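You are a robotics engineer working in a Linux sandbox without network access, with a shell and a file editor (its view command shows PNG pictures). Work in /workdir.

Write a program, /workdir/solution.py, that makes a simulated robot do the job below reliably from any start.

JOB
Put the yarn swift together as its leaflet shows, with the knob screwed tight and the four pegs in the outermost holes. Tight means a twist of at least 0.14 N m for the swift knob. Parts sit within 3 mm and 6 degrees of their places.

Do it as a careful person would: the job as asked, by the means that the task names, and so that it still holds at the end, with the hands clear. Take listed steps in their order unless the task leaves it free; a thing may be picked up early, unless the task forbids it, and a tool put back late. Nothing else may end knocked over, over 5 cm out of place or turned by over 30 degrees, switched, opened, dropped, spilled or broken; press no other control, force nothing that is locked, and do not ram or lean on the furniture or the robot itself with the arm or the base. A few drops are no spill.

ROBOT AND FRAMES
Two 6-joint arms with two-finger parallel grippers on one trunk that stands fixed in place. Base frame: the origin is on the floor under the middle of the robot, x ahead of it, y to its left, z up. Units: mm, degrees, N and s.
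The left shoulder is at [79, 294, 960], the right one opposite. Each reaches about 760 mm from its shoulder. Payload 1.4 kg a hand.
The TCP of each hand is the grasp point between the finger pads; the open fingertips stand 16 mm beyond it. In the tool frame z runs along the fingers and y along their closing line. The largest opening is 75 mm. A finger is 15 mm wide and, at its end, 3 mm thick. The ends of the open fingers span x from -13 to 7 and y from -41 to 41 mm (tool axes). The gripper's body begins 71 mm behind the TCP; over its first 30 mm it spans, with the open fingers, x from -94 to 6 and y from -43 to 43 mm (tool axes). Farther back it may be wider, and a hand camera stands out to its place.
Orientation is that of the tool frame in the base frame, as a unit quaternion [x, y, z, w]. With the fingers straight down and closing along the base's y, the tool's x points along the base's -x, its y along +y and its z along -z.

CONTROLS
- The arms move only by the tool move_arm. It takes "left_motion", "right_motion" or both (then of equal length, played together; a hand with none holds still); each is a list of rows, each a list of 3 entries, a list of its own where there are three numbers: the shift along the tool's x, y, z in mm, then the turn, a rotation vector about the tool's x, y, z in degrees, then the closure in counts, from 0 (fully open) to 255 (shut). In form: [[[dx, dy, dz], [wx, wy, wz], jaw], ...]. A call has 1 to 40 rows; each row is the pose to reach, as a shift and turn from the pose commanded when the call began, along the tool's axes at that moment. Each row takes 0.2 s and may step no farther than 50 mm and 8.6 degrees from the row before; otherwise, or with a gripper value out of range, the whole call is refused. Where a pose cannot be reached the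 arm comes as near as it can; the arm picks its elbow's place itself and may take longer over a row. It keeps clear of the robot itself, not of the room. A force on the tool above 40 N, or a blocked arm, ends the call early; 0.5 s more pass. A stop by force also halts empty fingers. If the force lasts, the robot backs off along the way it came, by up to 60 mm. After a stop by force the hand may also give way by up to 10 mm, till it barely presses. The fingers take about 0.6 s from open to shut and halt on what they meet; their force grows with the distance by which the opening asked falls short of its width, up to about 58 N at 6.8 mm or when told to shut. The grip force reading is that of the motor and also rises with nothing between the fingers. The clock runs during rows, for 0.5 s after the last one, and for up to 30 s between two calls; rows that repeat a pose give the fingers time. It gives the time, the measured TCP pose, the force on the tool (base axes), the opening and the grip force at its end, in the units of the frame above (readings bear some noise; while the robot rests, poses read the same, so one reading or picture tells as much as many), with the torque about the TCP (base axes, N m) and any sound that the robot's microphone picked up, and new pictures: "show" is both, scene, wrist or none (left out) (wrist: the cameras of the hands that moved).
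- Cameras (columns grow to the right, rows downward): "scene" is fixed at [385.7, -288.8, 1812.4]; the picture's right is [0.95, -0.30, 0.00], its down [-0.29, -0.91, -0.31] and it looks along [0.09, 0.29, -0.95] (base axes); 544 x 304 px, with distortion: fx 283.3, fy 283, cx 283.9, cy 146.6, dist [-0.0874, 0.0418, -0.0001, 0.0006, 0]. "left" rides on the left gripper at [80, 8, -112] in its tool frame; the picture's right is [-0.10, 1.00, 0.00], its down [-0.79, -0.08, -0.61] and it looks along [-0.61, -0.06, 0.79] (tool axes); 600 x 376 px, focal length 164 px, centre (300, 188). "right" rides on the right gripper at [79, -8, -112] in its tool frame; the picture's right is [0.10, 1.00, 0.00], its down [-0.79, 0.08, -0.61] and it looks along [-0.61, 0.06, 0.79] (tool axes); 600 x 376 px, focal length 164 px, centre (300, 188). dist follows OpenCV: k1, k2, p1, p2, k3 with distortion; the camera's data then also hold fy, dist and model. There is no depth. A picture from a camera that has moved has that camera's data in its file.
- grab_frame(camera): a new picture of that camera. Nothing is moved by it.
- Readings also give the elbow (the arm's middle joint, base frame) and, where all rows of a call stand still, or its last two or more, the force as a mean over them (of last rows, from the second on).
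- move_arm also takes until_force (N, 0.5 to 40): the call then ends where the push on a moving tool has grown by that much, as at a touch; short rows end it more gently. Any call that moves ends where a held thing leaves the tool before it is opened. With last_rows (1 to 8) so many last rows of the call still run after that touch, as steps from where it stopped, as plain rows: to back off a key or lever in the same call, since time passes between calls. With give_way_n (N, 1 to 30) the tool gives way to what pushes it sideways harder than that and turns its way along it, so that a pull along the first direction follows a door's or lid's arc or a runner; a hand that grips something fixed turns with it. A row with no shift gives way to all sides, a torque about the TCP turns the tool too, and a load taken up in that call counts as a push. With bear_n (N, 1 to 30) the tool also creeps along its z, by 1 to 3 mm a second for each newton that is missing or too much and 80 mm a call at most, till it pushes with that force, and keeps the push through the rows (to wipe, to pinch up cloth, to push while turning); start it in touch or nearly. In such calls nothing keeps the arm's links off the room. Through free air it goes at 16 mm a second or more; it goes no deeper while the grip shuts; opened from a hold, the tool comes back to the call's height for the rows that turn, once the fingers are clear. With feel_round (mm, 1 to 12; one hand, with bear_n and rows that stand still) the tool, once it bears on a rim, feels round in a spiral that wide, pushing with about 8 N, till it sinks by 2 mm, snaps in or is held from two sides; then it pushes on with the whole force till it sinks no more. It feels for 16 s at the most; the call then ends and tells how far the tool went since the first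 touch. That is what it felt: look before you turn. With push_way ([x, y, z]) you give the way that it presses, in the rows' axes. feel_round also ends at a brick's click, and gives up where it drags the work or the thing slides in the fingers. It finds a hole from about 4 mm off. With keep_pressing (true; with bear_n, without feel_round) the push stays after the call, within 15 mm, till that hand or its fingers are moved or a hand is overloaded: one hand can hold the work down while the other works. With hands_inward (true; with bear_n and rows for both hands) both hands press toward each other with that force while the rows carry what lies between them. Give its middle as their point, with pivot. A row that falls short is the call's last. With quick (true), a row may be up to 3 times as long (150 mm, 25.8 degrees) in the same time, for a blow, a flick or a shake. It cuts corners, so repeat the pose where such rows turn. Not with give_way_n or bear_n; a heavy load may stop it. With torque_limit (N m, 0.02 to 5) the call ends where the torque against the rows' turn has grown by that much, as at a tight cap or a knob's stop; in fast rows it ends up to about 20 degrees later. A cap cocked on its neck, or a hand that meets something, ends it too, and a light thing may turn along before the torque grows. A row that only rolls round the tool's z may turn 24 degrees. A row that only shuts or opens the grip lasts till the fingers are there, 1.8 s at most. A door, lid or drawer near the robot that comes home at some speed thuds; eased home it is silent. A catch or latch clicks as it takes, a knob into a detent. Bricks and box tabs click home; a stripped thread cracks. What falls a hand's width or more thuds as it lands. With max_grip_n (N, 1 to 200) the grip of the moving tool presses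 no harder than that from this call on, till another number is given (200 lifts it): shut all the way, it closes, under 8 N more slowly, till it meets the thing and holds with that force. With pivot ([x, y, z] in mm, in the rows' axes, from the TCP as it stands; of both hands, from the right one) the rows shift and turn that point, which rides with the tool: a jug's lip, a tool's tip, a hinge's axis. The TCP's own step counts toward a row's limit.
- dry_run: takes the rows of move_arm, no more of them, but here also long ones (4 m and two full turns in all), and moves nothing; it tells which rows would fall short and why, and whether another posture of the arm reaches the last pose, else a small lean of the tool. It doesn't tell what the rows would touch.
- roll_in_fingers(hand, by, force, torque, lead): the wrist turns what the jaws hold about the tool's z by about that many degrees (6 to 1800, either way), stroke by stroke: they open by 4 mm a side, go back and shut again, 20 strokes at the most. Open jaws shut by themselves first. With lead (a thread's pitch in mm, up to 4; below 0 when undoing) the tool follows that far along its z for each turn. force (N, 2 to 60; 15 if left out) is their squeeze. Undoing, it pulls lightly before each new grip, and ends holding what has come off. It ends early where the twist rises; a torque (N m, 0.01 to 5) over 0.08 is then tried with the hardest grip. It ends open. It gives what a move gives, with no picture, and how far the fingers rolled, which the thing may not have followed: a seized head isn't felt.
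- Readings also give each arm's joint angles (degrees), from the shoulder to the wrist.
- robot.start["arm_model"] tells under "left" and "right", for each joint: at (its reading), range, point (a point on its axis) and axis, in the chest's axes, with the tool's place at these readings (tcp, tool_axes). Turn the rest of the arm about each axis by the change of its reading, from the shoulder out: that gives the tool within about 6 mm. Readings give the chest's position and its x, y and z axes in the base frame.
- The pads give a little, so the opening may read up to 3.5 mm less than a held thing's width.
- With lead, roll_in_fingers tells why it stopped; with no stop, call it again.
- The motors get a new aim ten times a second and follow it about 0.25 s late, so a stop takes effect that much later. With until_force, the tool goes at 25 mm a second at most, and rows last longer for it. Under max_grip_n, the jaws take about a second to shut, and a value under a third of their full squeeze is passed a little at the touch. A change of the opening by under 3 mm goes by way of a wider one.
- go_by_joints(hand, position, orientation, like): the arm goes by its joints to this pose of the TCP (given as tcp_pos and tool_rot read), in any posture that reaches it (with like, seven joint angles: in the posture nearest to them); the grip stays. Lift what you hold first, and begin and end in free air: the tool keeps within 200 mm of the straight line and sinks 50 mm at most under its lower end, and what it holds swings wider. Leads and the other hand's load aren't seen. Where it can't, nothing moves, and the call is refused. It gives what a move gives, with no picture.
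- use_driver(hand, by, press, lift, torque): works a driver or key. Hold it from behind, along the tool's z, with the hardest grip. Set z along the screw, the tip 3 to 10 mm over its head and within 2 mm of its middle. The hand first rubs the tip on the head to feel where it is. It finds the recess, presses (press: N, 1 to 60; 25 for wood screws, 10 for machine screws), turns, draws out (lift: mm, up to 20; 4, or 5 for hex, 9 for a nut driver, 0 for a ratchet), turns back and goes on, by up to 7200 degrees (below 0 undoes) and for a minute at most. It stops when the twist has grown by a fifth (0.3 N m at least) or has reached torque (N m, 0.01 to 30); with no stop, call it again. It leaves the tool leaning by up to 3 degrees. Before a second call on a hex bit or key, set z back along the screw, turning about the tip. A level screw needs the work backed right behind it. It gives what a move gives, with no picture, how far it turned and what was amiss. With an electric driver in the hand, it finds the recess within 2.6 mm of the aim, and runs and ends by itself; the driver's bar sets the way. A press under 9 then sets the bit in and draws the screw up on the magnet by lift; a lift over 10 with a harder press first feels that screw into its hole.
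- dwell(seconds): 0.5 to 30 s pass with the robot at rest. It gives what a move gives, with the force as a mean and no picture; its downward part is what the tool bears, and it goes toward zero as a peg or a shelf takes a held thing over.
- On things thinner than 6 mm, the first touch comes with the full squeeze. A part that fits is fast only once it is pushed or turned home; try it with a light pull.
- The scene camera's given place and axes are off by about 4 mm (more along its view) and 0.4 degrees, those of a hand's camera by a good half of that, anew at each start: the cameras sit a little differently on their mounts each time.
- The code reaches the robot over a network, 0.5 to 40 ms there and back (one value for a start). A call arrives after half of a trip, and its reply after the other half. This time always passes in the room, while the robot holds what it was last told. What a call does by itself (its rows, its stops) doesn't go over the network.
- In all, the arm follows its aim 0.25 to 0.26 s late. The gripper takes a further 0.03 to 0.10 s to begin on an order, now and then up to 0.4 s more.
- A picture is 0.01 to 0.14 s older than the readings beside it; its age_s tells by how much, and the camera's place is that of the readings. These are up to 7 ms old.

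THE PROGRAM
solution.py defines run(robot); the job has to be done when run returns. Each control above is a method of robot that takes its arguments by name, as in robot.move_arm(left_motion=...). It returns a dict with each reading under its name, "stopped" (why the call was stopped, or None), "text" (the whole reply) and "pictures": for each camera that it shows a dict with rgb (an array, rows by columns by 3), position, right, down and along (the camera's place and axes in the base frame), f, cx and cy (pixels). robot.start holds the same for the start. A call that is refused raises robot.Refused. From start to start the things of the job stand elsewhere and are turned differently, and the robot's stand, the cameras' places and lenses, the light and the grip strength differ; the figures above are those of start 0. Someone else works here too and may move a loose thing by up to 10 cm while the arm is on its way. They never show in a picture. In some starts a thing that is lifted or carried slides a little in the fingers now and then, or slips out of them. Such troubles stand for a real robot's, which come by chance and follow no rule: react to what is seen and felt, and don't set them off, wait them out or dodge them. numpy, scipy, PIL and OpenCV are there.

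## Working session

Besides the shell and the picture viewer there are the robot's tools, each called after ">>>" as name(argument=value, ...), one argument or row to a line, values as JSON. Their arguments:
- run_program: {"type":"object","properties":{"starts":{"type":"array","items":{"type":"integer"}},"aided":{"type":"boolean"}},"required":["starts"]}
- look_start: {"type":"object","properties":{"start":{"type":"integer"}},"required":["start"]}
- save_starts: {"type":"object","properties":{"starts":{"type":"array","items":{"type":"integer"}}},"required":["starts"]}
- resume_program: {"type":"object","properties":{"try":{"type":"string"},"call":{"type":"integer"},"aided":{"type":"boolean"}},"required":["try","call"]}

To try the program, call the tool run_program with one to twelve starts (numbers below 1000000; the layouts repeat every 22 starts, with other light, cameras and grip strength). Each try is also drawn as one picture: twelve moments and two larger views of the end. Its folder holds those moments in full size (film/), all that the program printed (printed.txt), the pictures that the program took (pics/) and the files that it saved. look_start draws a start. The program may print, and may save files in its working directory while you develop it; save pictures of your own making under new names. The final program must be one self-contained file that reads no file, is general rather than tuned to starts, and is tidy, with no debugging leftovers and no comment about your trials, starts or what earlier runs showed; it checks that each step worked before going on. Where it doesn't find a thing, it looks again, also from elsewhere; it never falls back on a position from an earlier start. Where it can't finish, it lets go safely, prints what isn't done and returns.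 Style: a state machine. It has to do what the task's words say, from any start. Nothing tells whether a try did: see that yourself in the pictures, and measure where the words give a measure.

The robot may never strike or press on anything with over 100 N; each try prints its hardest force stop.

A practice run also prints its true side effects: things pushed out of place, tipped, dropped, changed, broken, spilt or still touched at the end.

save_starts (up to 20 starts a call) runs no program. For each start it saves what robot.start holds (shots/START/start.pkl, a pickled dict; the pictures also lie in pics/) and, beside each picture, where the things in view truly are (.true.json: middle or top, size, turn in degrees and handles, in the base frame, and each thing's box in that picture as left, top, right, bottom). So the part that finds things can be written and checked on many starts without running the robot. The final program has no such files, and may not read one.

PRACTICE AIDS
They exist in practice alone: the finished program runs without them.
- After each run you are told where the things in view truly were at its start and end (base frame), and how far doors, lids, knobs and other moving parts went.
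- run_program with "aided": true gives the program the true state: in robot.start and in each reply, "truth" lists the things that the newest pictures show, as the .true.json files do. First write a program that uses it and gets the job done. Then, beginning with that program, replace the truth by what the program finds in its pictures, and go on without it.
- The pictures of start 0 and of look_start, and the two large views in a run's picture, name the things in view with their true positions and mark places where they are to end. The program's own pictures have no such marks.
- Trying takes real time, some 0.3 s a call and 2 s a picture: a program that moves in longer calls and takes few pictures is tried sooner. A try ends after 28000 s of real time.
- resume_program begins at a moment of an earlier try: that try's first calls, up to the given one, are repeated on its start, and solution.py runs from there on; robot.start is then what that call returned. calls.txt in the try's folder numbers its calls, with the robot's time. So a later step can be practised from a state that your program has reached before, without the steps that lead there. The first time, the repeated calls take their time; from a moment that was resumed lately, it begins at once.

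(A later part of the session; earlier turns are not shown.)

>>> run_program(
  starts=[40,41,59,45,46,51,52,54,55,56,57,60],
)

```text
start 40: the program ran to its end; ended at 834 s after 445 calls; force stops 0; side effects: none; picture: runs/047_start40/film.png
truly, at the start (base frame, mm): cross foot middle [448.0, -185.0, 759.0], turned 152.0 degrees; nylon spacer middle [474.0, -60.0, 760.0], turned 98.0 degrees; wooden washer middle [478.0, -332.0, 753.0], turned 27.0 degrees; swift arm middle [587.0, 103.0, 758.0], turned -90.0 degrees; swift arm middle [648.0, 43.0, 758.0], turned -90.0 degrees; skein peg middle [472.0, 403.0, 816.0], turned -90.0 degrees; skein peg middle [472.0, 353.0, 816.0], turned -90.0 degrees; skein peg middle [472.0, 303.0, 816.0], turned -90.0 degrees; skein peg middle [472.0, 253.0, 816.0], turned -90.0 degrees; swift knob middle [600.0, -174.0, 759.0], turned 82.0 degrees; swift base middle [472.0, 73.0, 790.0], turned -45.0 degrees; blue parts board middle [522.0, 73.0, 754.0], turned -90.0 degrees
truly, at the end (base frame, mm): cross foot middle [471.0, 69.0, 759.0], turned -137.0 degrees; nylon spacer middle [471.0, 70.0, 780.0], turned 115.0 degrees; wooden washer middle [470.0, 70.0, 815.0], turned -173.0 degrees; swift arm middle [470.0, 70.0, 800.0], turned -44.0 degrees; swift arm middle [470.0, 70.0, 800.0], turned 45.0 degrees; skein peg middle [612.0, 211.0, 856.0], turned -11.0 degrees; skein peg middle [614.0, -69.0, 856.0], turned -168.0 degrees; skein peg middle [328.0, -71.0, 856.0], turned -169.0 degrees; skein peg middle [326.0, 209.0, 856.0], turned 102.0 degrees; swift knob middle [471.0, 70.0, 832.0], turned 141.0 degrees; teal t-shirt middle [611.0, -675.0, 759.0], its own corners (two of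 the hem, then the upper outer ends) [[630.0, -683.0, 741.0], [592.0, -622.0, 741.0], [571.0, -586.0, 747.0], [687.0, -754.0, 741.0]], the middle of its top edge [610.0, -549.0, 742.0], 26% lying open
END [] {} real 1916 cpu 79

start 41: the program ran to its end; ended at 790 s after 422 calls; force stops 0; side effects: none; picture: runs/047_start41/film.png
truly, at the start (base frame, mm): cross foot middle [510.0, -511.0, 755.0], turned 161.0 degrees; nylon spacer middle [487.0, -413.0, 760.0], turned 62.0 degrees; wooden washer middle [598.0, -384.0, 755.0], turned 112.0 degrees; swift arm middle [587.0, -47.0, 758.0], turned -90.0 degrees; swift arm middle [648.0, -107.0, 758.0], turned -90.0 degrees; skein peg middle [472.0, 253.0, 816.0], turned -90.0 degrees; skein peg middle [472.0, 203.0, 816.0], turned -90.0 degrees; skein peg middle [472.0, 153.0, 816.0], turned -90.0 degrees; skein peg middle [472.0, 103.0, 816.0], turned -90.0 degrees; swift knob middle [416.0, -310.0, 759.0], turned 94.0 degrees; swift base middle [472.0, -77.0, 790.0], turned -45.0 degrees; blue parts board middle [522.0, -77.0, 754.0], turned -90.0 degrees
truly, at the end (base frame, mm): cross foot middle [452.0, -86.0, 759.0], turned -137.0 degrees; nylon spacer middle [452.0, -86.0, 780.0], turned 95.0 degrees; wooden washer middle [452.0, -86.0, 815.0], turned 134.0 degrees; swift arm middle [453.0, -86.0, 800.0], turned -137.0 degrees; swift arm middle [453.0, -86.0, 800.0], turned 132.0 degrees; skein peg middle [587.0, -234.0, 856.0], turned -82.0 degrees; skein peg middle [306.0, -222.0, 856.0], turned -169.0 degrees; skein peg middle [599.0, 50.0, 856.0], turned -81.0 degrees; skein peg middle [318.0, 62.0, 856.0], turned 76.0 degrees; swift knob middle [452.0, -86.0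, 832.0], turned -151.0 degrees
END [] {} real 1764 cpu 75

start 59: the program ran to its end; ended at 676 s after 198 calls; force stops 0; side effects: none; picture: runs/047_start59/film.png
truly, at the start (base frame, mm): cross foot middle [483.0, -397.0, 759.0], turned 95.0 degrees; nylon spacer middle [522.0, -179.0, 760.0], turned 97.0 degrees; wooden washer middle [423.0, -149.0, 755.0], turned -72.0 degrees; swift arm middle [637.0, 3.0, 758.0], turned -90.0 degrees; swift arm middle [698.0, -57.0, 758.0], turned -90.0 degrees; skein peg middle [522.0, 303.0, 816.0], turned -90.0 degrees; skein peg middle [522.0, 253.0, 816.0], turned -90.0 degrees; skein peg middle [522.0, 203.0, 816.0], turned -90.0 degrees; skein peg middle [522.0, 153.0, 816.0], turned -90.0 degrees; swift knob middle [638.0, -415.0, 759.0], turned 23.0 degrees; swift base middle [522.0, -27.0, 790.0], turned -45.0 degrees; blue parts board middle [572.0, -27.0, 754.0], turned -90.0 degrees
truly, at the end (base frame, mm): cross foot middle [489.0, -435.0, 758.0], turned 97.0 degrees; nylon spacer middle [523.0, -179.0, 760.0], turned 97.0 degrees; wooden washer middle [424.0, -149.0, 755.0], turned -72.0 degrees; swift arm middle [650.0, 7.0, 758.0], turned -88.0 degrees; swift arm middle [699.0, -57.0, 758.0], turned -90.0 degrees; skein peg middle [523.0, 303.0, 816.0], turned -90.0 degrees; skein peg middle [523.0, 253.0, 816.0], turned -90.0 degrees; skein peg middle [523.0, 203.0, 816.0], turned -90.0 degrees; skein peg middle [523.0, 153.0, 816.0], turned -90.0 degrees; swift knob middle [638.0, -415.0, 759.0], turned 23.0 degrees
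!! 85 foot/insert: the right arm cannot reach that far ['thread', 'sink', 'line']
!! 87 foot/insert: the right arm cannot reach that far ['thread', 'approach', 'hover']
!! 99 foot/fetch: the foot lies elsewhere ['pick', 'check_place']
!! 104 foot/fetch: the foot lies elsewhere ['pick', 'check_place']
!! 189 foot/insert: the right arm cannot reach that far ['thread', 'sink', 'line']
!! 192 foot/insert: the right arm cannot reach that far ['thread', 'approach', 'hover']
!! 197 foot/bring_in_reach: no hand can take the foot to its place []
!! 197 foot/bring_in_reach: no hand can take the foot to its place []
!! 197 foot/bring_in_reach: no hand can take the foot to its place []
!! 197 foot/bring_in_reach: no hand can take the foot to its place []
Not done: foot, spacer, lower, upper, washer, knob, tightening, peg1, peg2, peg3, peg4, inspection; no hand can take the foot to its place.
END ['foot', 'spacer', 'lower', 'upper', 'washer', 'knob', 'tightening', 'peg1', 'peg2', 'peg3', 'peg4', 'inspection'] {'foot': 10} real 1839 cpu 77

start 45: the program ran to its end; ended at 734 s after 396 calls; force stops 0; side effects: none; picture: runs/047_start45/film.png
truly, at the start (base frame, mm): cross foot middle [391.0, -382.0, 759.0], turned -104.0 degrees; nylon spacer middle [568.0, -408.0, 760.0], turned 27.0 degrees; wooden washer middle [631.0, -457.0, 755.0], turned -116.0 degrees; swift arm middle [587.0, -97.0, 758.0], turned -90.0 degrees; swift arm middle [648.0, -157.0, 758.0], turned -90.0 degrees; skein peg middle [472.0, 203.0, 816.0], turned -90.0 degrees; skein peg middle [472.0, 153.0, 816.0], turned -90.0 degrees; skein peg middle [472.0, 103.0, 816.0], turned -90.0 degrees; skein peg middle [472.0, 53.0, 816.0], turned -90.0 degrees; swift knob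 middle [536.0, -468.0, 759.0], turned 136.0 degrees
truly, at the end (base frame, mm): cross foot middle [471.0, -127.0, 759.0], turned 43.0 degrees; nylon spacer middle [471.0, -127.0, 780.0], turned 59.0 degrees; wooden washer middle [471.0, -127.0, 815.0], turned -88.0 degrees; swift arm middle [471.0, -127.0, 800.0], turned -135.0 degrees; swift arm middle [471.0, -127.0, 800.0], turned 134.0 degrees; skein peg middle [610.0, -271.0, 856.0], turned -147.0 degrees; skein peg middle [330.0, -270.0, 856.0], turned 136.0 degrees; skein peg middle [611.0, 15.0, 856.0], turned -148.0 degrees; skein peg middle [331.0, 16.0, 856.0], turned -169.0 degrees; swift knob middle [471.0, -127.0, 832.0], turned -164.0 degrees
END [] {} real 1557 cpu 67

start 46: the program ran to its end; ended at 906 s after 501 calls; force stops 0; side effects: none; picture: runs/047_start46/film.png
truly, at the start (base frame, mm): cross foot middle [472.0, -297.0, 759.0], turned -90.0 degrees; nylon spacer middle [470.0, -486.0, 751.0], turned 75.0 degrees; wooden washer middle [407.0, -216.0, 746.0], turned 119.0 degrees; swift arm middle [637.0, 3.0, 758.0], turned -90.0 degrees; swift arm middle [698.0, -57.0, 758.0], turned -90.0 degrees; skein peg middle [522.0, 303.0, 816.0], turned -90.0 degrees; skein peg middle [522.0, 253.0, 816.0], turned -90.0 degrees; skein peg middle [522.0, 203.0, 816.0], turned -90.0 degrees; skein peg middle [522.0, 153.0, 816.0], turned -90.0 degrees; swift knob middle [531.0, -154.0, 759.0], turned 151.0 degrees; swift base middle [522.0, -27.0, 790.0], turned -45.0 degrees; blue parts board middle [572.0, -27.0, 754.0], turned -90.0 degrees
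truly, at the end (base frame, mm): cross foot middle [512.0, -34.0, 759.0], turned -135.0 degrees; nylon spacer middle [512.0, -33.0, 780.0], turned 116.0 degrees; wooden washer middle [512.0, -33.0, 815.0], turned 133.0 degrees; swift arm middle [512.0, -33.0, 800.0], turned -136.0 degrees; swift arm middle [512.0, -33.0, 800.0], turned 133.0 degrees; skein peg middle [648.0, -180.0, 856.0], turned -62.0 degrees; skein peg middle [657.0, 106.0, 856.0], turned -76.0 degrees; skein peg middle [368.0, -171.0, 856.0], turned -167.0 degrees; skein peg middle [376.0, 114.0, 856.0], turned -148.0 degrees; swift knob middle [512.0, -34.0, 832.0], turned 73.0 degrees
!! 169 knob/insert: the right arm cannot reach that far ['catch_thread', 'approach', 'hover']
!! 171 knob/insert: the right arm cannot reach that far ['catch_thread', 'approach', 'hover']
!! 217 knob/verify: the knob does not sit right []
END [] {'knob': 3} real 1833 cpu 93

start 51: the program ran to its end; ended at 817 s after 448 calls; force stops 0; side effects: none; picture: runs/047_start51/film.png
truly, at the start (base frame, mm): cross foot middle [462.0, -371.0, 758.0], turned 69.0 degrees; nylon spacer middle [574.0, -412.0, 751.0], turned -111.0 degrees; wooden washer middle [367.0, -299.0, 753.0], turned -62.0 degrees; swift arm middle [587.0, 53.0, 758.0], turned -90.0 degrees; swift arm middle [648.0, -7.0, 758.0], turned -90.0 degrees; skein peg middle [472.0, 353.0, 816.0], turned -90.0 degrees; skein peg middle [472.0, 303.0, 816.0], turned -90.0 degrees; skein peg middle [472.0, 253.0, 816.0], turned -90.0 degrees; skein peg middle [472.0, 203.0, 816.0], turned -90.0 degrees; swift knob middle [558.0, -296.0, 759.0], turned -128.0 degrees; swift base middle [472.0, 23.0, 790.0], turned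 -45.0 degrees; blue parts board middle [522.0, 23.0, 754.0], turned -90.0 degrees
truly, at the end (base frame, mm): cross foot middle [464.0, 19.0, 759.0], turned 44.0 degrees; nylon spacer middle [464.0, 19.0, 780.0], turned -68.0 degrees; wooden washer middle [464.0, 19.0, 815.0], turned -149.0 degrees; swift arm middle [465.0, 19.0, 800.0], turned -133.0 degrees; swift arm middle [465.0, 19.0, 800.0], turned 136.0 degrees; skein peg middle [609.0, -119.0, 856.0], turned -34.0 degrees; skein peg middle [329.0, -128.0, 856.0], turned -6.0 degrees; skein peg middle [320.0, 157.0, 856.0], turned 15.0 degrees; skein peg middle [600.0, 167.0, 856.0], turned -113.0 degrees; swift knob middle [464.0, 19.0, 832.0], turned -56.0 degrees
truly, parts that move: cream kit box right lid wing turns from 90 (shut) to 0 (open) degrees: 0 at the start, 0 to 0 on the way, 0 at the end; cream kit box right back ear turns from 90 (shut) to 0 (open) degrees: 0 at the start, 0 to 0 on the way, 0 at the end; cream kit box right side turns from 90 (shut) to 0 (open) degrees: 0 at the start, 0 to 0 on the way, 0 at the end; cream kit box right front ear turns from 90 (shut) to 0 (open) degrees: -0 at the start, -0 to -0 on the way, -0 at the end
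END [] {} real 1727 cpu 80

start 52: the program ran to its end; ended at 978 s after 520 calls; force stops 0; side effects: none; picture: runs/047_start52/film.png
truly, at the start (base frame, mm): cross foot middle [444.0, -266.0, 759.0], turned -66.0 degrees; nylon spacer middle [531.0, -93.0, 760.0], turned 86.0 degrees; wooden washer middle [558.0, -292.0, 755.0], turned -14.0 degrees; swift arm middle [587.0, 103.0, 758.0], turned -90.0 degrees; swift arm middle [648.0, 43.0, 758.0], turned -90.0 degrees; skein peg middle [472.0, 403.0, 816.0], turned -90.0 degrees; skein peg middle [472.0, 353.0, 816.0], turned -90.0 degrees; skein peg middle [472.0, 303.0, 816.0], turned -90.0 degrees; skein peg middle [472.0, 253.0, 816.0], turned -90.0 degrees; swift knob middle [579.0, -153.0, 759.0], turned -6.0 degrees
truly, at the end (base frame, mm): cross foot middle [468.0, 71.0, 759.0], turned 44.0 degrees; nylon spacer middle [468.0, 72.0, 780.0], turned 91.0 degrees; wooden washer middle [469.0, 71.0, 815.0], turned 82.0 degrees; swift arm middle [469.0, 71.0, 800.0], turned -44.0 degrees; swift arm middle [469.0, 71.0, 800.0], turned 45.0 degrees; skein peg middle [611.0, 212.0, 856.0], turned 10.0 degrees; skein peg middle [613.0, -68.0, 856.0], turned -11.0 degrees; skein peg middle [327.0, -70.0, 856.0], turned -101.0 degrees; skein peg middle [326.0, 210.0, 856.0], turned -116.0 degrees; swift knob middle [468.0, 71.0, 832.0], turned 67.0 degrees
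!! 447 inspection/inspect: the peg1 does not show in its place []
!! 497 inspection/inspect: the peg2 does not show in its place []
END [] {'inspection': 2} real 2442 cpu 92

start 54: the program ran to its end; ended at 825 s after 451 calls; force stops 0; side effects: none; picture: runs/047_start54/film.png
truly, at the start (base frame, mm): cross foot middle [422.0, -347.0, 759.0], turned -90.0 degrees; nylon spacer middle [557.0, -306.0, 760.0], turned 114.0 degrees; wooden washer middle [347.0, -174.0, 746.0], turned -112.0 degrees; swift arm middle [587.0, -47.0, 758.0], turned -90.0 degrees; swift arm middle [648.0, -107.0, 758.0], turned -90.0 degrees; skein peg middle [472.0, 253.0, 816.0], turned -90.0 degrees; skein peg middle [472.0, 203.0, 816.0], turned -90.0 degrees; skein peg middle [472.0, 153.0, 816.0], turned -90.0 degrees; skein peg middle [472.0, 103.0, 816.0], turned -90.0 degrees; swift knob middle [531.0, -415.0, 759.0], turned 11.0 degrees; swift base middle [472.0, -77.0, 790.0], turned -45.0 degrees; blue parts board middle [522.0, -77.0, 754.0], turned -90.0 degrees
truly, at the end (base frame, mm): cross foot middle [468.0, -75.0, 759.0], turned 44.0 degrees; nylon spacer middle [468.0, -75.0, 780.0], turned 125.0 degrees; wooden washer middle [468.0, -75.0, 815.0], turned -71.0 degrees; swift arm middle [468.0, -75.0, 800.0], turned -135.0 degrees; swift arm middle [468.0, -75.0, 800.0], turned 133.0 degrees; skein peg middle [606.0, -220.0, 856.0], turned -166.0 degrees; skein peg middle [326.0, -215.0, 856.0], turned 147.0 degrees; skein peg middle [611.0, 65.0, 856.0], turned -149.0 degrees; skein peg middle [331.0, 70.0, 856.0], turned -147.0 degrees; swift knob middle [468.0, -75.0, 832.0], turned 86.0 degrees
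END [] {} real 1748 cpu 84

start 55: the program ran to its end; ended at 815 s after 435 calls; force stops 0; side effects: none; picture: runs/047_start55/film.png
truly, at the start (base frame, mm): cross foot middle [448.0, -322.0, 759.0], turned -55.0 degrees; nylon spacer middle [577.0, -289.0, 760.0], turned 125.0 degrees; wooden washer middle [579.0, -187.0, 755.0], turned 44.0 degrees; swift arm middle [587.0, 103.0, 758.0], turned -90.0 degrees; swift arm middle [648.0, 43.0, 758.0], turned -90.0 degrees; skein peg middle [472.0, 403.0, 816.0], turned -90.0 degrees; skein peg middle [472.0, 353.0, 816.0], turned -90.0 degrees; skein peg middle [472.0, 303.0, 816.0], turned -90.0 degrees; skein peg middle [472.0, 253.0, 816.0], turned -90.0 degrees; swift knob middle [637.0, -243.0, 759.0], turned -115.0 degrees
truly, at the end (base frame, mm): cross foot middle [464.0, 70.0, 759.0], turned 44.0 degrees; nylon spacer middle [464.0, 70.0, 780.0], turned -174.0 degrees; wooden washer middle [464.0, 70.0, 815.0], turned 106.0 degrees; swift arm middle [464.0, 70.0, 800.0], turned -48.0 degrees; swift arm middle [464.0, 70.0, 800.0], turned 41.0 degrees; skein peg middle [614.0, 202.0, 856.0], turned -127.0 degrees; skein peg middle [600.0, -77.0, 856.0], turned -126.0 degrees; skein peg middle [314.0, -62.0, 856.0], turned 30.0 degrees; skein peg middle [329.0, 217.0, 856.0], turned -125.0 degrees; swift knob middle [464.0, 69.0, 832.0], turned -43.0 degrees
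END [] {} real 1830 cpu 87

start 56: the program ran to its end; ended at 762 s after 412 calls; force stops 0; side effects: none; picture: runs/047_start56/film.png
truly, at the start (base frame, mm): cross foot middle [422.0, -347.0, 759.0], turned -90.0 degrees; nylon spacer middle [486.0, -243.0, 760.0], turned -90.0 degrees; wooden washer middle [368.0, -399.0, 753.0], turned -54.0 degrees; swift arm middle [587.0, -47.0, 758.0], turned -90.0 degrees; swift arm middle [648.0, -107.0, 758.0], turned -90.0 degrees; skein peg middle [472.0, 253.0, 816.0], turned -90.0 degrees; skein peg middle [472.0, 203.0, 816.0], turned -90.0 degrees; skein peg middle [472.0, 153.0, 816.0], turned -90.0 degrees; skein peg middle [472.0, 103.0, 816.0], turned -90.0 degrees; swift knob middle [576.0, -432.0, 759.0], turned -112.0 degrees; swift base middle [472.0, -77.0, 790.0], turned -45.0 degrees; blue parts board middle [522.0, -77.0, 754.0], turned -90.0 degrees
truly, at the end (base frame, mm): cross foot middle [465.0, -79.0, 759.0], turned 44.0 degrees; nylon spacer middle [465.0, -79.0, 780.0], turned -99.0 degrees; wooden washer middle [465.0, -80.0, 815.0], turned -113.0 degrees; swift arm middle [465.0, -80.0, 800.0], turned -134.0 degrees; swift arm middle [465.0, -80.0, 800.0], turned 135.0 degrees; skein peg middle [605.0, -222.0, 856.0], turned -165.0 degrees; skein peg middle [324.0, -223.0, 856.0], turned 172.0 degrees; skein peg middle [604.0, 63.0, 856.0], turned 170.0 degrees; skein peg middle [324.0, 63.0, 856.0], turned 146.0 degrees; swift knob middle [465.0, -79.0, 832.0], turned -46.0 degrees
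truly, parts that move: cream kit box right side turns from 90 (shut) to 0 (open) degrees: 0 at the start, 0 to 0 on the way, 0 at the end; cream kit box right lid wing turns from 90 (shut) to 0 (open) degrees: 0 at the start, 0 to 0 on the way, 0 at the end; cream kit box right back ear turns from 90 (shut) to 0 (open) degrees: 0 at the start, 0 to 0 on the way, 0 at the end; cream kit box lid turns from 90 (shut) to 0 (open) degrees: 0 at the start, 0 to 0 on the way, 0 at the end; cream kit box back wall turns from 90 (shut) to 0 (open) degrees: -0 at the start, -0 to -0 on the way, -0 at the end
END [] {} real 1680 cpu 74

start 57: the program ran to its end; ended at 857 s after 461 calls; force stops 0; side effects: none; picture: runs/047_start57/film.png
truly, at the start (base frame, mm): cross foot middle [403.0, -267.0, 759.0], turned -95.0 degrees; nylon spacer middle [627.0, -279.0, 760.0], turned -108.0 degrees; wooden washer middle [477.0, -353.0, 755.0], turned -117.0 degrees; swift arm middle [587.0, 53.0, 758.0], turned -90.0 degrees; swift arm middle [648.0, -7.0, 758.0], turned -90.0 degrees; skein peg middle [472.0, 353.0, 816.0], turned -90.0 degrees; skein peg middle [472.0, 303.0, 816.0], turned -90.0 degrees; skein peg middle [472.0, 253.0, 816.0], turned -90.0 degrees; skein peg middle [472.0, 203.0, 816.0], turned -90.0 degrees; swift knob middle [591.0, -344.0, 759.0], turned -149.0 degrees
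truly, at the end (base frame, mm): cross foot middle [467.0, 26.0, 759.0], turned -136.0 degrees; nylon spacer middle [467.0, 26.0, 780.0], turned -73.0 degrees; wooden washer middle [467.0, 26.0, 815.0], turned -137.0 degrees; swift arm middle [467.0, 26.0, 800.0], turned -136.0 degrees; swift arm middle [467.0, 26.0, 800.0], turned 135.0 degrees; skein peg middle [610.0, -114.0, 856.0], turned 165.0 degrees; skein peg middle [324.0, -113.0, 856.0], turned 100.0 degrees; skein peg middle [326.0, 167.0, 856.0], turned 95.0 degrees; skein peg middle [611.0, 166.0, 856.0], turned -102.0 degrees; swift knob middle [467.0, 26.0, 832.0], turned -116.0 degrees
END [] {} real 1892 cpu 82

start 60: the program ran to its end; ended at 846 s after 462 calls; force stops 0; side effects: none; picture: runs/047_start60/film.png
truly, at the start (base frame, mm): cross foot middle [422.0, -247.0, 759.0], turned -90.0 degrees; nylon spacer middle [585.0, -221.0, 760.0], turned -85.0 degrees; wooden washer middle [525.0, -123.0, 755.0], turned -11.0 degrees; swift arm middle [587.0, 53.0, 758.0], turned -90.0 degrees; swift arm middle [648.0, -7.0, 758.0], turned -90.0 degrees; skein peg middle [472.0, 353.0, 816.0], turned -90.0 degrees; skein peg middle [472.0, 303.0, 816.0], turned -90.0 degrees; skein peg middle [472.0, 253.0, 816.0], turned -90.0 degrees; skein peg middle [472.0, 203.0, 816.0], turned -90.0 degrees; swift knob middle [623.0, -311.0, 759.0], turned -87.0 degrees; swift base middle [472.0, 23.0, 790.0], turned -45.0 degrees; blue parts board middle [522.0, 23.0, 754.0], turned -90.0 degrees
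truly, at the end (base frame, mm): cross foot middle [469.0, 22.0, 759.0], turned -136.0 degrees; nylon spacer middle [468.0, 22.0, 780.0], turned -82.0 degrees; wooden washer middle [468.0, 22.0, 815.0], turned -56.0 degrees; swift arm middle [469.0, 22.0, 800.0], turned -138.0 degrees; swift arm middle [469.0, 22.0, 800.0], turned 130.0 degrees; skein peg middle [598.0, -131.0, 856.0], turned 140.0 degrees; skein peg middle [319.0, -111.0, 856.0], turned 164.0 degrees; skein peg middle [339.0, 174.0, 856.0], turned -83.0 degrees; skein peg middle [618.0, 155.0, 856.0], turned -150.0 degrees; swift knob middle [469.0, 22.0, 832.0], turned -20.0 degrees
!! 16 foot/fetch: the foot is not where it was ['pick', 'sight']
END [] {'foot': 1} real 1852 cpu 84
```

```bash
cd /workdir; cp -r src /tmp/src_047; dev/ex 047_start59 0 110 175
```

```text
== 0 t0 begin survey
   4   find lower True [618.  -3. 749.] y-90 t0
   4   find upper True [684. -63. 749.] y-90 t0
   6 l overlook  0.91 [423. 261. 970.] F[-5.  0. -2.] w74.9
   8 l overlook  0.92 [461. 168. 946.] F[ 4. -2.  0.] w74.9
  11 r overlook  0.88 [ 425. -322.  972.] F[-4.  0. -2.] w74.9
  13 r overlook  0.91 [ 459. -214.  946.] F[ 4. -0.  0.] w74.9
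  13   find lower True [618.  -3. 749.] y-90 t0
  13   find upper True [679. -63. 749.] y-90 t0
  13   find rack True [501. 221. 749.] y-90 t0
  13   find base True [504. -34. 749.] y-44 t0
  13   find foot True [ 468. -404.  749.] y-84 t0
  13   find spacer True [ 504. -186.  749.] y-0 t0
  13   find knob True [ 622. -421.  749.] y0 t0
  13   find washer True [ 405. -156.  749.] y-0 t0
board [-20.  -7.] 0.4 
== 13 t27.9 fetch foot
  13   planned foot r c 1.2 off -38 z19 pitch 30 roll  0 seat 0
  15 r pick      0.96 [ 458. -365.  813.] F[ 1. -0.  1.] w52.1 foot 0.94/91 [ 467.1 -404.5  759. ] y-84.3 t0.0
  17 r pick      0.95 [ 462. -367.  794.] F[-3. -0.  1.] w52.1 foot 0.94/88 [ 467.  -404.5  759. ] y-84.3 t0.0
  19 r pick      0.97 [ 464. -368.  769.] F[0. 0. 0.] w52.1 foot 0.96/81 [ 466.9 -404.6  759. ] y-84.3 t0.0
  21 r pick      0.94 [ 463. -367.  768.] F[0. 0. 2.] w35.3 foot 0.94/62 [ 467.5 -404.   759. ] y-84.3 t0.0
== 21 t57.8 insert foot
  25 r hover     0.86 [477. -60. 864.] F[ 1. -1.  0.] w35.3 foot 0.88/52 [502.  -33.5 855.7] y45.5 t0.3 miss[0.2 0.1 0.3][-1.  -0.7 96.7]
  27 r hover     0.88 [477. -58. 851.] F[0. 0. 0.] w35.3 foot 0.86/52 [502.4 -31.8 842.4] y45.5 t0.2 miss[-0.1 -0.2  0.4][-1.5  0.7 83.4]
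  29 r hover     0.87 [477. -58. 846.] F[1. 0. 0.] w35.3 foot 0.82/51 [502.2 -31.8 837.8] y45.4 t0.1 miss[-0.  -0.1  0.3][-1.5  0.4 78.8]
  31 r hover     0.86 [477. -59. 843.] F[0. 1. 0.] w35.3 foot 0.80/51 [502.4 -32.6 834.5] y45.1 t0.1 miss[-0.   0.1  0. ][-0.7  0.1 75.5]
  33 r sink      0.88 [478. -60. 831.] F[-0.  1.  1.] w35.3 foot 0.81/49 [503.3 -33.5 822.8] y45.0 t0.1 miss[ 0.   0.1 -0. ][ 0.7  0.2 63.8]
  35 r hover     0.79 [489. -48. 826.] F[-4. -2. 10.] w35.3 foot 0.83/47 [515.1 -21.5 820.1] y45.5 t4.3 miss[ 4.3 -0.4 -1.9][ 1.2 10.8 61.1]
  37 r hover     0.77 [492. -48. 824.] F[-7. -4. 11.] w35.3 foot 0.78/48 [516.6 -20.4 817.5] y47.4 t3.7 miss[ 3.7 -0.6 -0.1][ 1.7 11.2 58.5]
  39 r hover     0.77 [493. -48. 822.] F[-8. -4. 15.] w35.3 foot 0.75/46 [518.  -19.8 815.8] y47.8 t3.5 miss[ 3.5 -0.6  0.2][ 2.2 11.1 56.8]
  41 r hover     0.77 [494. -48. 821.] F[-9. -5. 14.] w35.3 foot 0.75/47 [518.7 -19.7 815.2] y48.2 t3.8 miss[ 3.7 -1.   0.5][ 3.1 10.6 56.2]
  43 r hover     0.74 [495. -48. 821.] F[-8. -5. 15.] w35.3 foot 0.76/48 [519.7 -19.7 814.9] y47.9 t3.9 miss[ 3.8 -0.9  0.2][ 3.8 10.4 55.9]
  46 r sink      0.75 [498. -44. 820.] F[-11.  -8.  20.] w35.3 foot 0.78/47 [523.  -16.4 814. ] y47.8 t4.2 miss[ 3.9 -1.6  0.4][ 1.8 10.9 55.1]
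  48 r hover     0.81 [493. -49. 831.] F[-1. -0. -4.] w35.3 foot 0.79/50 [518.  -21.7 823.8] y47.5 t2.7 miss[ 2.2 -1.5  2.2][ 0.3  7.  64.8]
  50 r hover     0.88 [487. -53. 846.] F[-0. -0. -2.] w35.3 foot 0.81/51 [512.5 -26.5 837.3] y45.2 t0.6 miss[-0.5 -0.4  0.3][-0.2  1.5 78.3]
  52 r hover     0.86 [485. -54. 841.] F[ 5.  3. -2.] w35.3 foot 0.82/51 [510.4 -27.8 832.3] y44.8 t0.4 miss[-0.4 -0.   0. ][-0.4 -0.9 73.3]
  54 r sink      0.88 [486. -54. 829.] F[1. 0. 1.] w35.3 foot 0.79/47 [511.3 -28.  820.3] y44.7 t0.2 miss[-0.2 -0.  -0. ][ 0.3 -0.5 61.3]
  56 r hover     0.84 [486. -54. 788.] F[-0.  0. -0.] w35.3 foot 0.69/53 [511.3 -28.  779.7] y44.6 t0.0 miss[-0. -0.  0.][ 0.4 -0.5 20.7]
  58 r sink      0.83 [491. -49. 780.] F[-2. -2.  5.] w35.3 foot 0.71/57 [517.3 -22.9 772.9] y44.8 t2.3 miss[ 2.3 -0.   1.8][-0.2  1.5 13.9]
  59   wiggle [-2.2 -0.9  7.6] F[ 4.   1.5 -0.1]
  61 r sink      0.80 [490. -50. 776.] F[-4. -1.  4.] w35.3 foot 0.68/61 [516.2 -24.  766.9] y43.1 t3.0 miss[ 2.9 -0.6  0.8][0.2 0.4 7.9]
  62   wiggle [ 2.5 -0.5  8. ] F[ 0.1 -0.7  1.6]
  64 r sink      0.78 [492. -47. 777.] F[0. 0. 3.] w35.3 foot 0.76/58 [519.1 -22.5 772. ] y41.9 t6.7 miss[ 6.7 -0.   1. ][ 0.1 -0.3 13.1]
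  66 r hover     0.85 [494. -45. 788.] F[-4. -3. -1.] w35.3 foot 0.74/58 [520.2 -21.2 779.5] y41.0 t0.4 miss[ 0.4 -0.1  0.5][-0.2  0.8 20.5]
  68 r sink      0.82 [497. -42. 781.] F[-3. -2.  4.] w35.3 foot 0.77/58 [523.5 -18.6 773.2] y40.8 t1.7 miss[ 1.7 -0.2  1.4][-0.   1.6 14.2]
  72   wiggle [-1.2 -2.9  8.9] F[ 0.9  0.4 -0.2]
  74 r sink      0.78 [497. -43. 777.] F[ 0. -0.  4.] w35.3 foot 0.76/58 [524.7 -20.6 767.1] y39.4 t1.9 miss[ 1.8 -0.8  0.4][1.4 0.9 8.1]
  85   wiggle [-4.7  5.8 15.8] F[-5.5 -2.7  1.2]
!! 85 foot/insert: the right arm cannot reach that far ['thread', 'sink', 'line']
== 85 t269.2 recover foot
== 85 t269.2 insert foot
  87 r hover     0.79 [476. -49. 846.] F[-1. -0. -2.] w35.7 foot 0.88/46 [502.9 -27.  842.2] y39.4 t9.5 miss[9.5 0.2 6. ][ -0.4 -15.9  83.3]
!! 87 foot/insert: the right arm cannot reach that far ['thread', 'approach', 'hover']
== 87 t272.6 recover foot
== 92 t291.1 fetch foot
  92   planned foot r c 2.1 off  38 z19 pitch 30 roll  0 seat 1
  95 r pick      0.69 [ 469. -442.  851.] F[-3.  1.  0.] w51.4 foot 0.46/75 [ 469.7 -407.3  780. ] y-81.9 t23.3
  97 r pick      0.71 [ 474. -438.  829.] F[-4.  1. -0.] w51.4 foot 0.48/79 [ 471.8 -406.2  780.3] y-80.1 t21.7
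  99 r pick      0.65 [ 478. -437.  804.] F[-4.  1.  0.] w51.4 foot 0.38/86 [ 473.3 -403.7  779.1] y-79.4 t17.3
!! 99 foot/fetch: the foot lies elsewhere ['pick', 'check_place']
== 99 t306.0 recover foot
== 101 t309.7 fetch foot
 101   planned foot r c 2.4 off -50 z19 pitch 30 roll  0 seat 0
 104 r pick      0.74 [ 464. -353.  822.] F[ 2. -0. -0.] w51.4 foot 0.47/77 [ 469.1 -411.4  781.7] y-83.3 t15.8
!! 104 foot/fetch: the foot lies elsewhere ['pick', 'check_place']
== 104 t320.2 recover foot
== 104 t320.2 fetch foot
 104   planned foot r c 2.7 off -39 z19 pitch 40 roll  0 seat 0
 106 r pick      0.73 [ 466. -370.  829.] F[-1. -1.  1.] w51.4 foot 0.47/78 [ 469.1 -411.2  781.8] y-83.2 t15.6
 108 r pick      0.76 [ 463. -370.  805.] F[-0.  0.  1.] w51.4 foot 0.53/67 [ 469.1 -411.4  781.8] y-83.3 t15.6
 110 r pick      0.76 [ 463. -371.  779.] F[1. 1. 1.] w51.4 foot 0.55/44 [ 469.1 -411.4  781.9] y-83.3 t15.6
END ['foot', 'spacer', 'lower', 'upper', 'washer', 'knob', 'tightening', 'peg1', 'peg2', 'peg3', 'peg4', 'inspection'] {'foot': 10} real 1839 cpu 77
```

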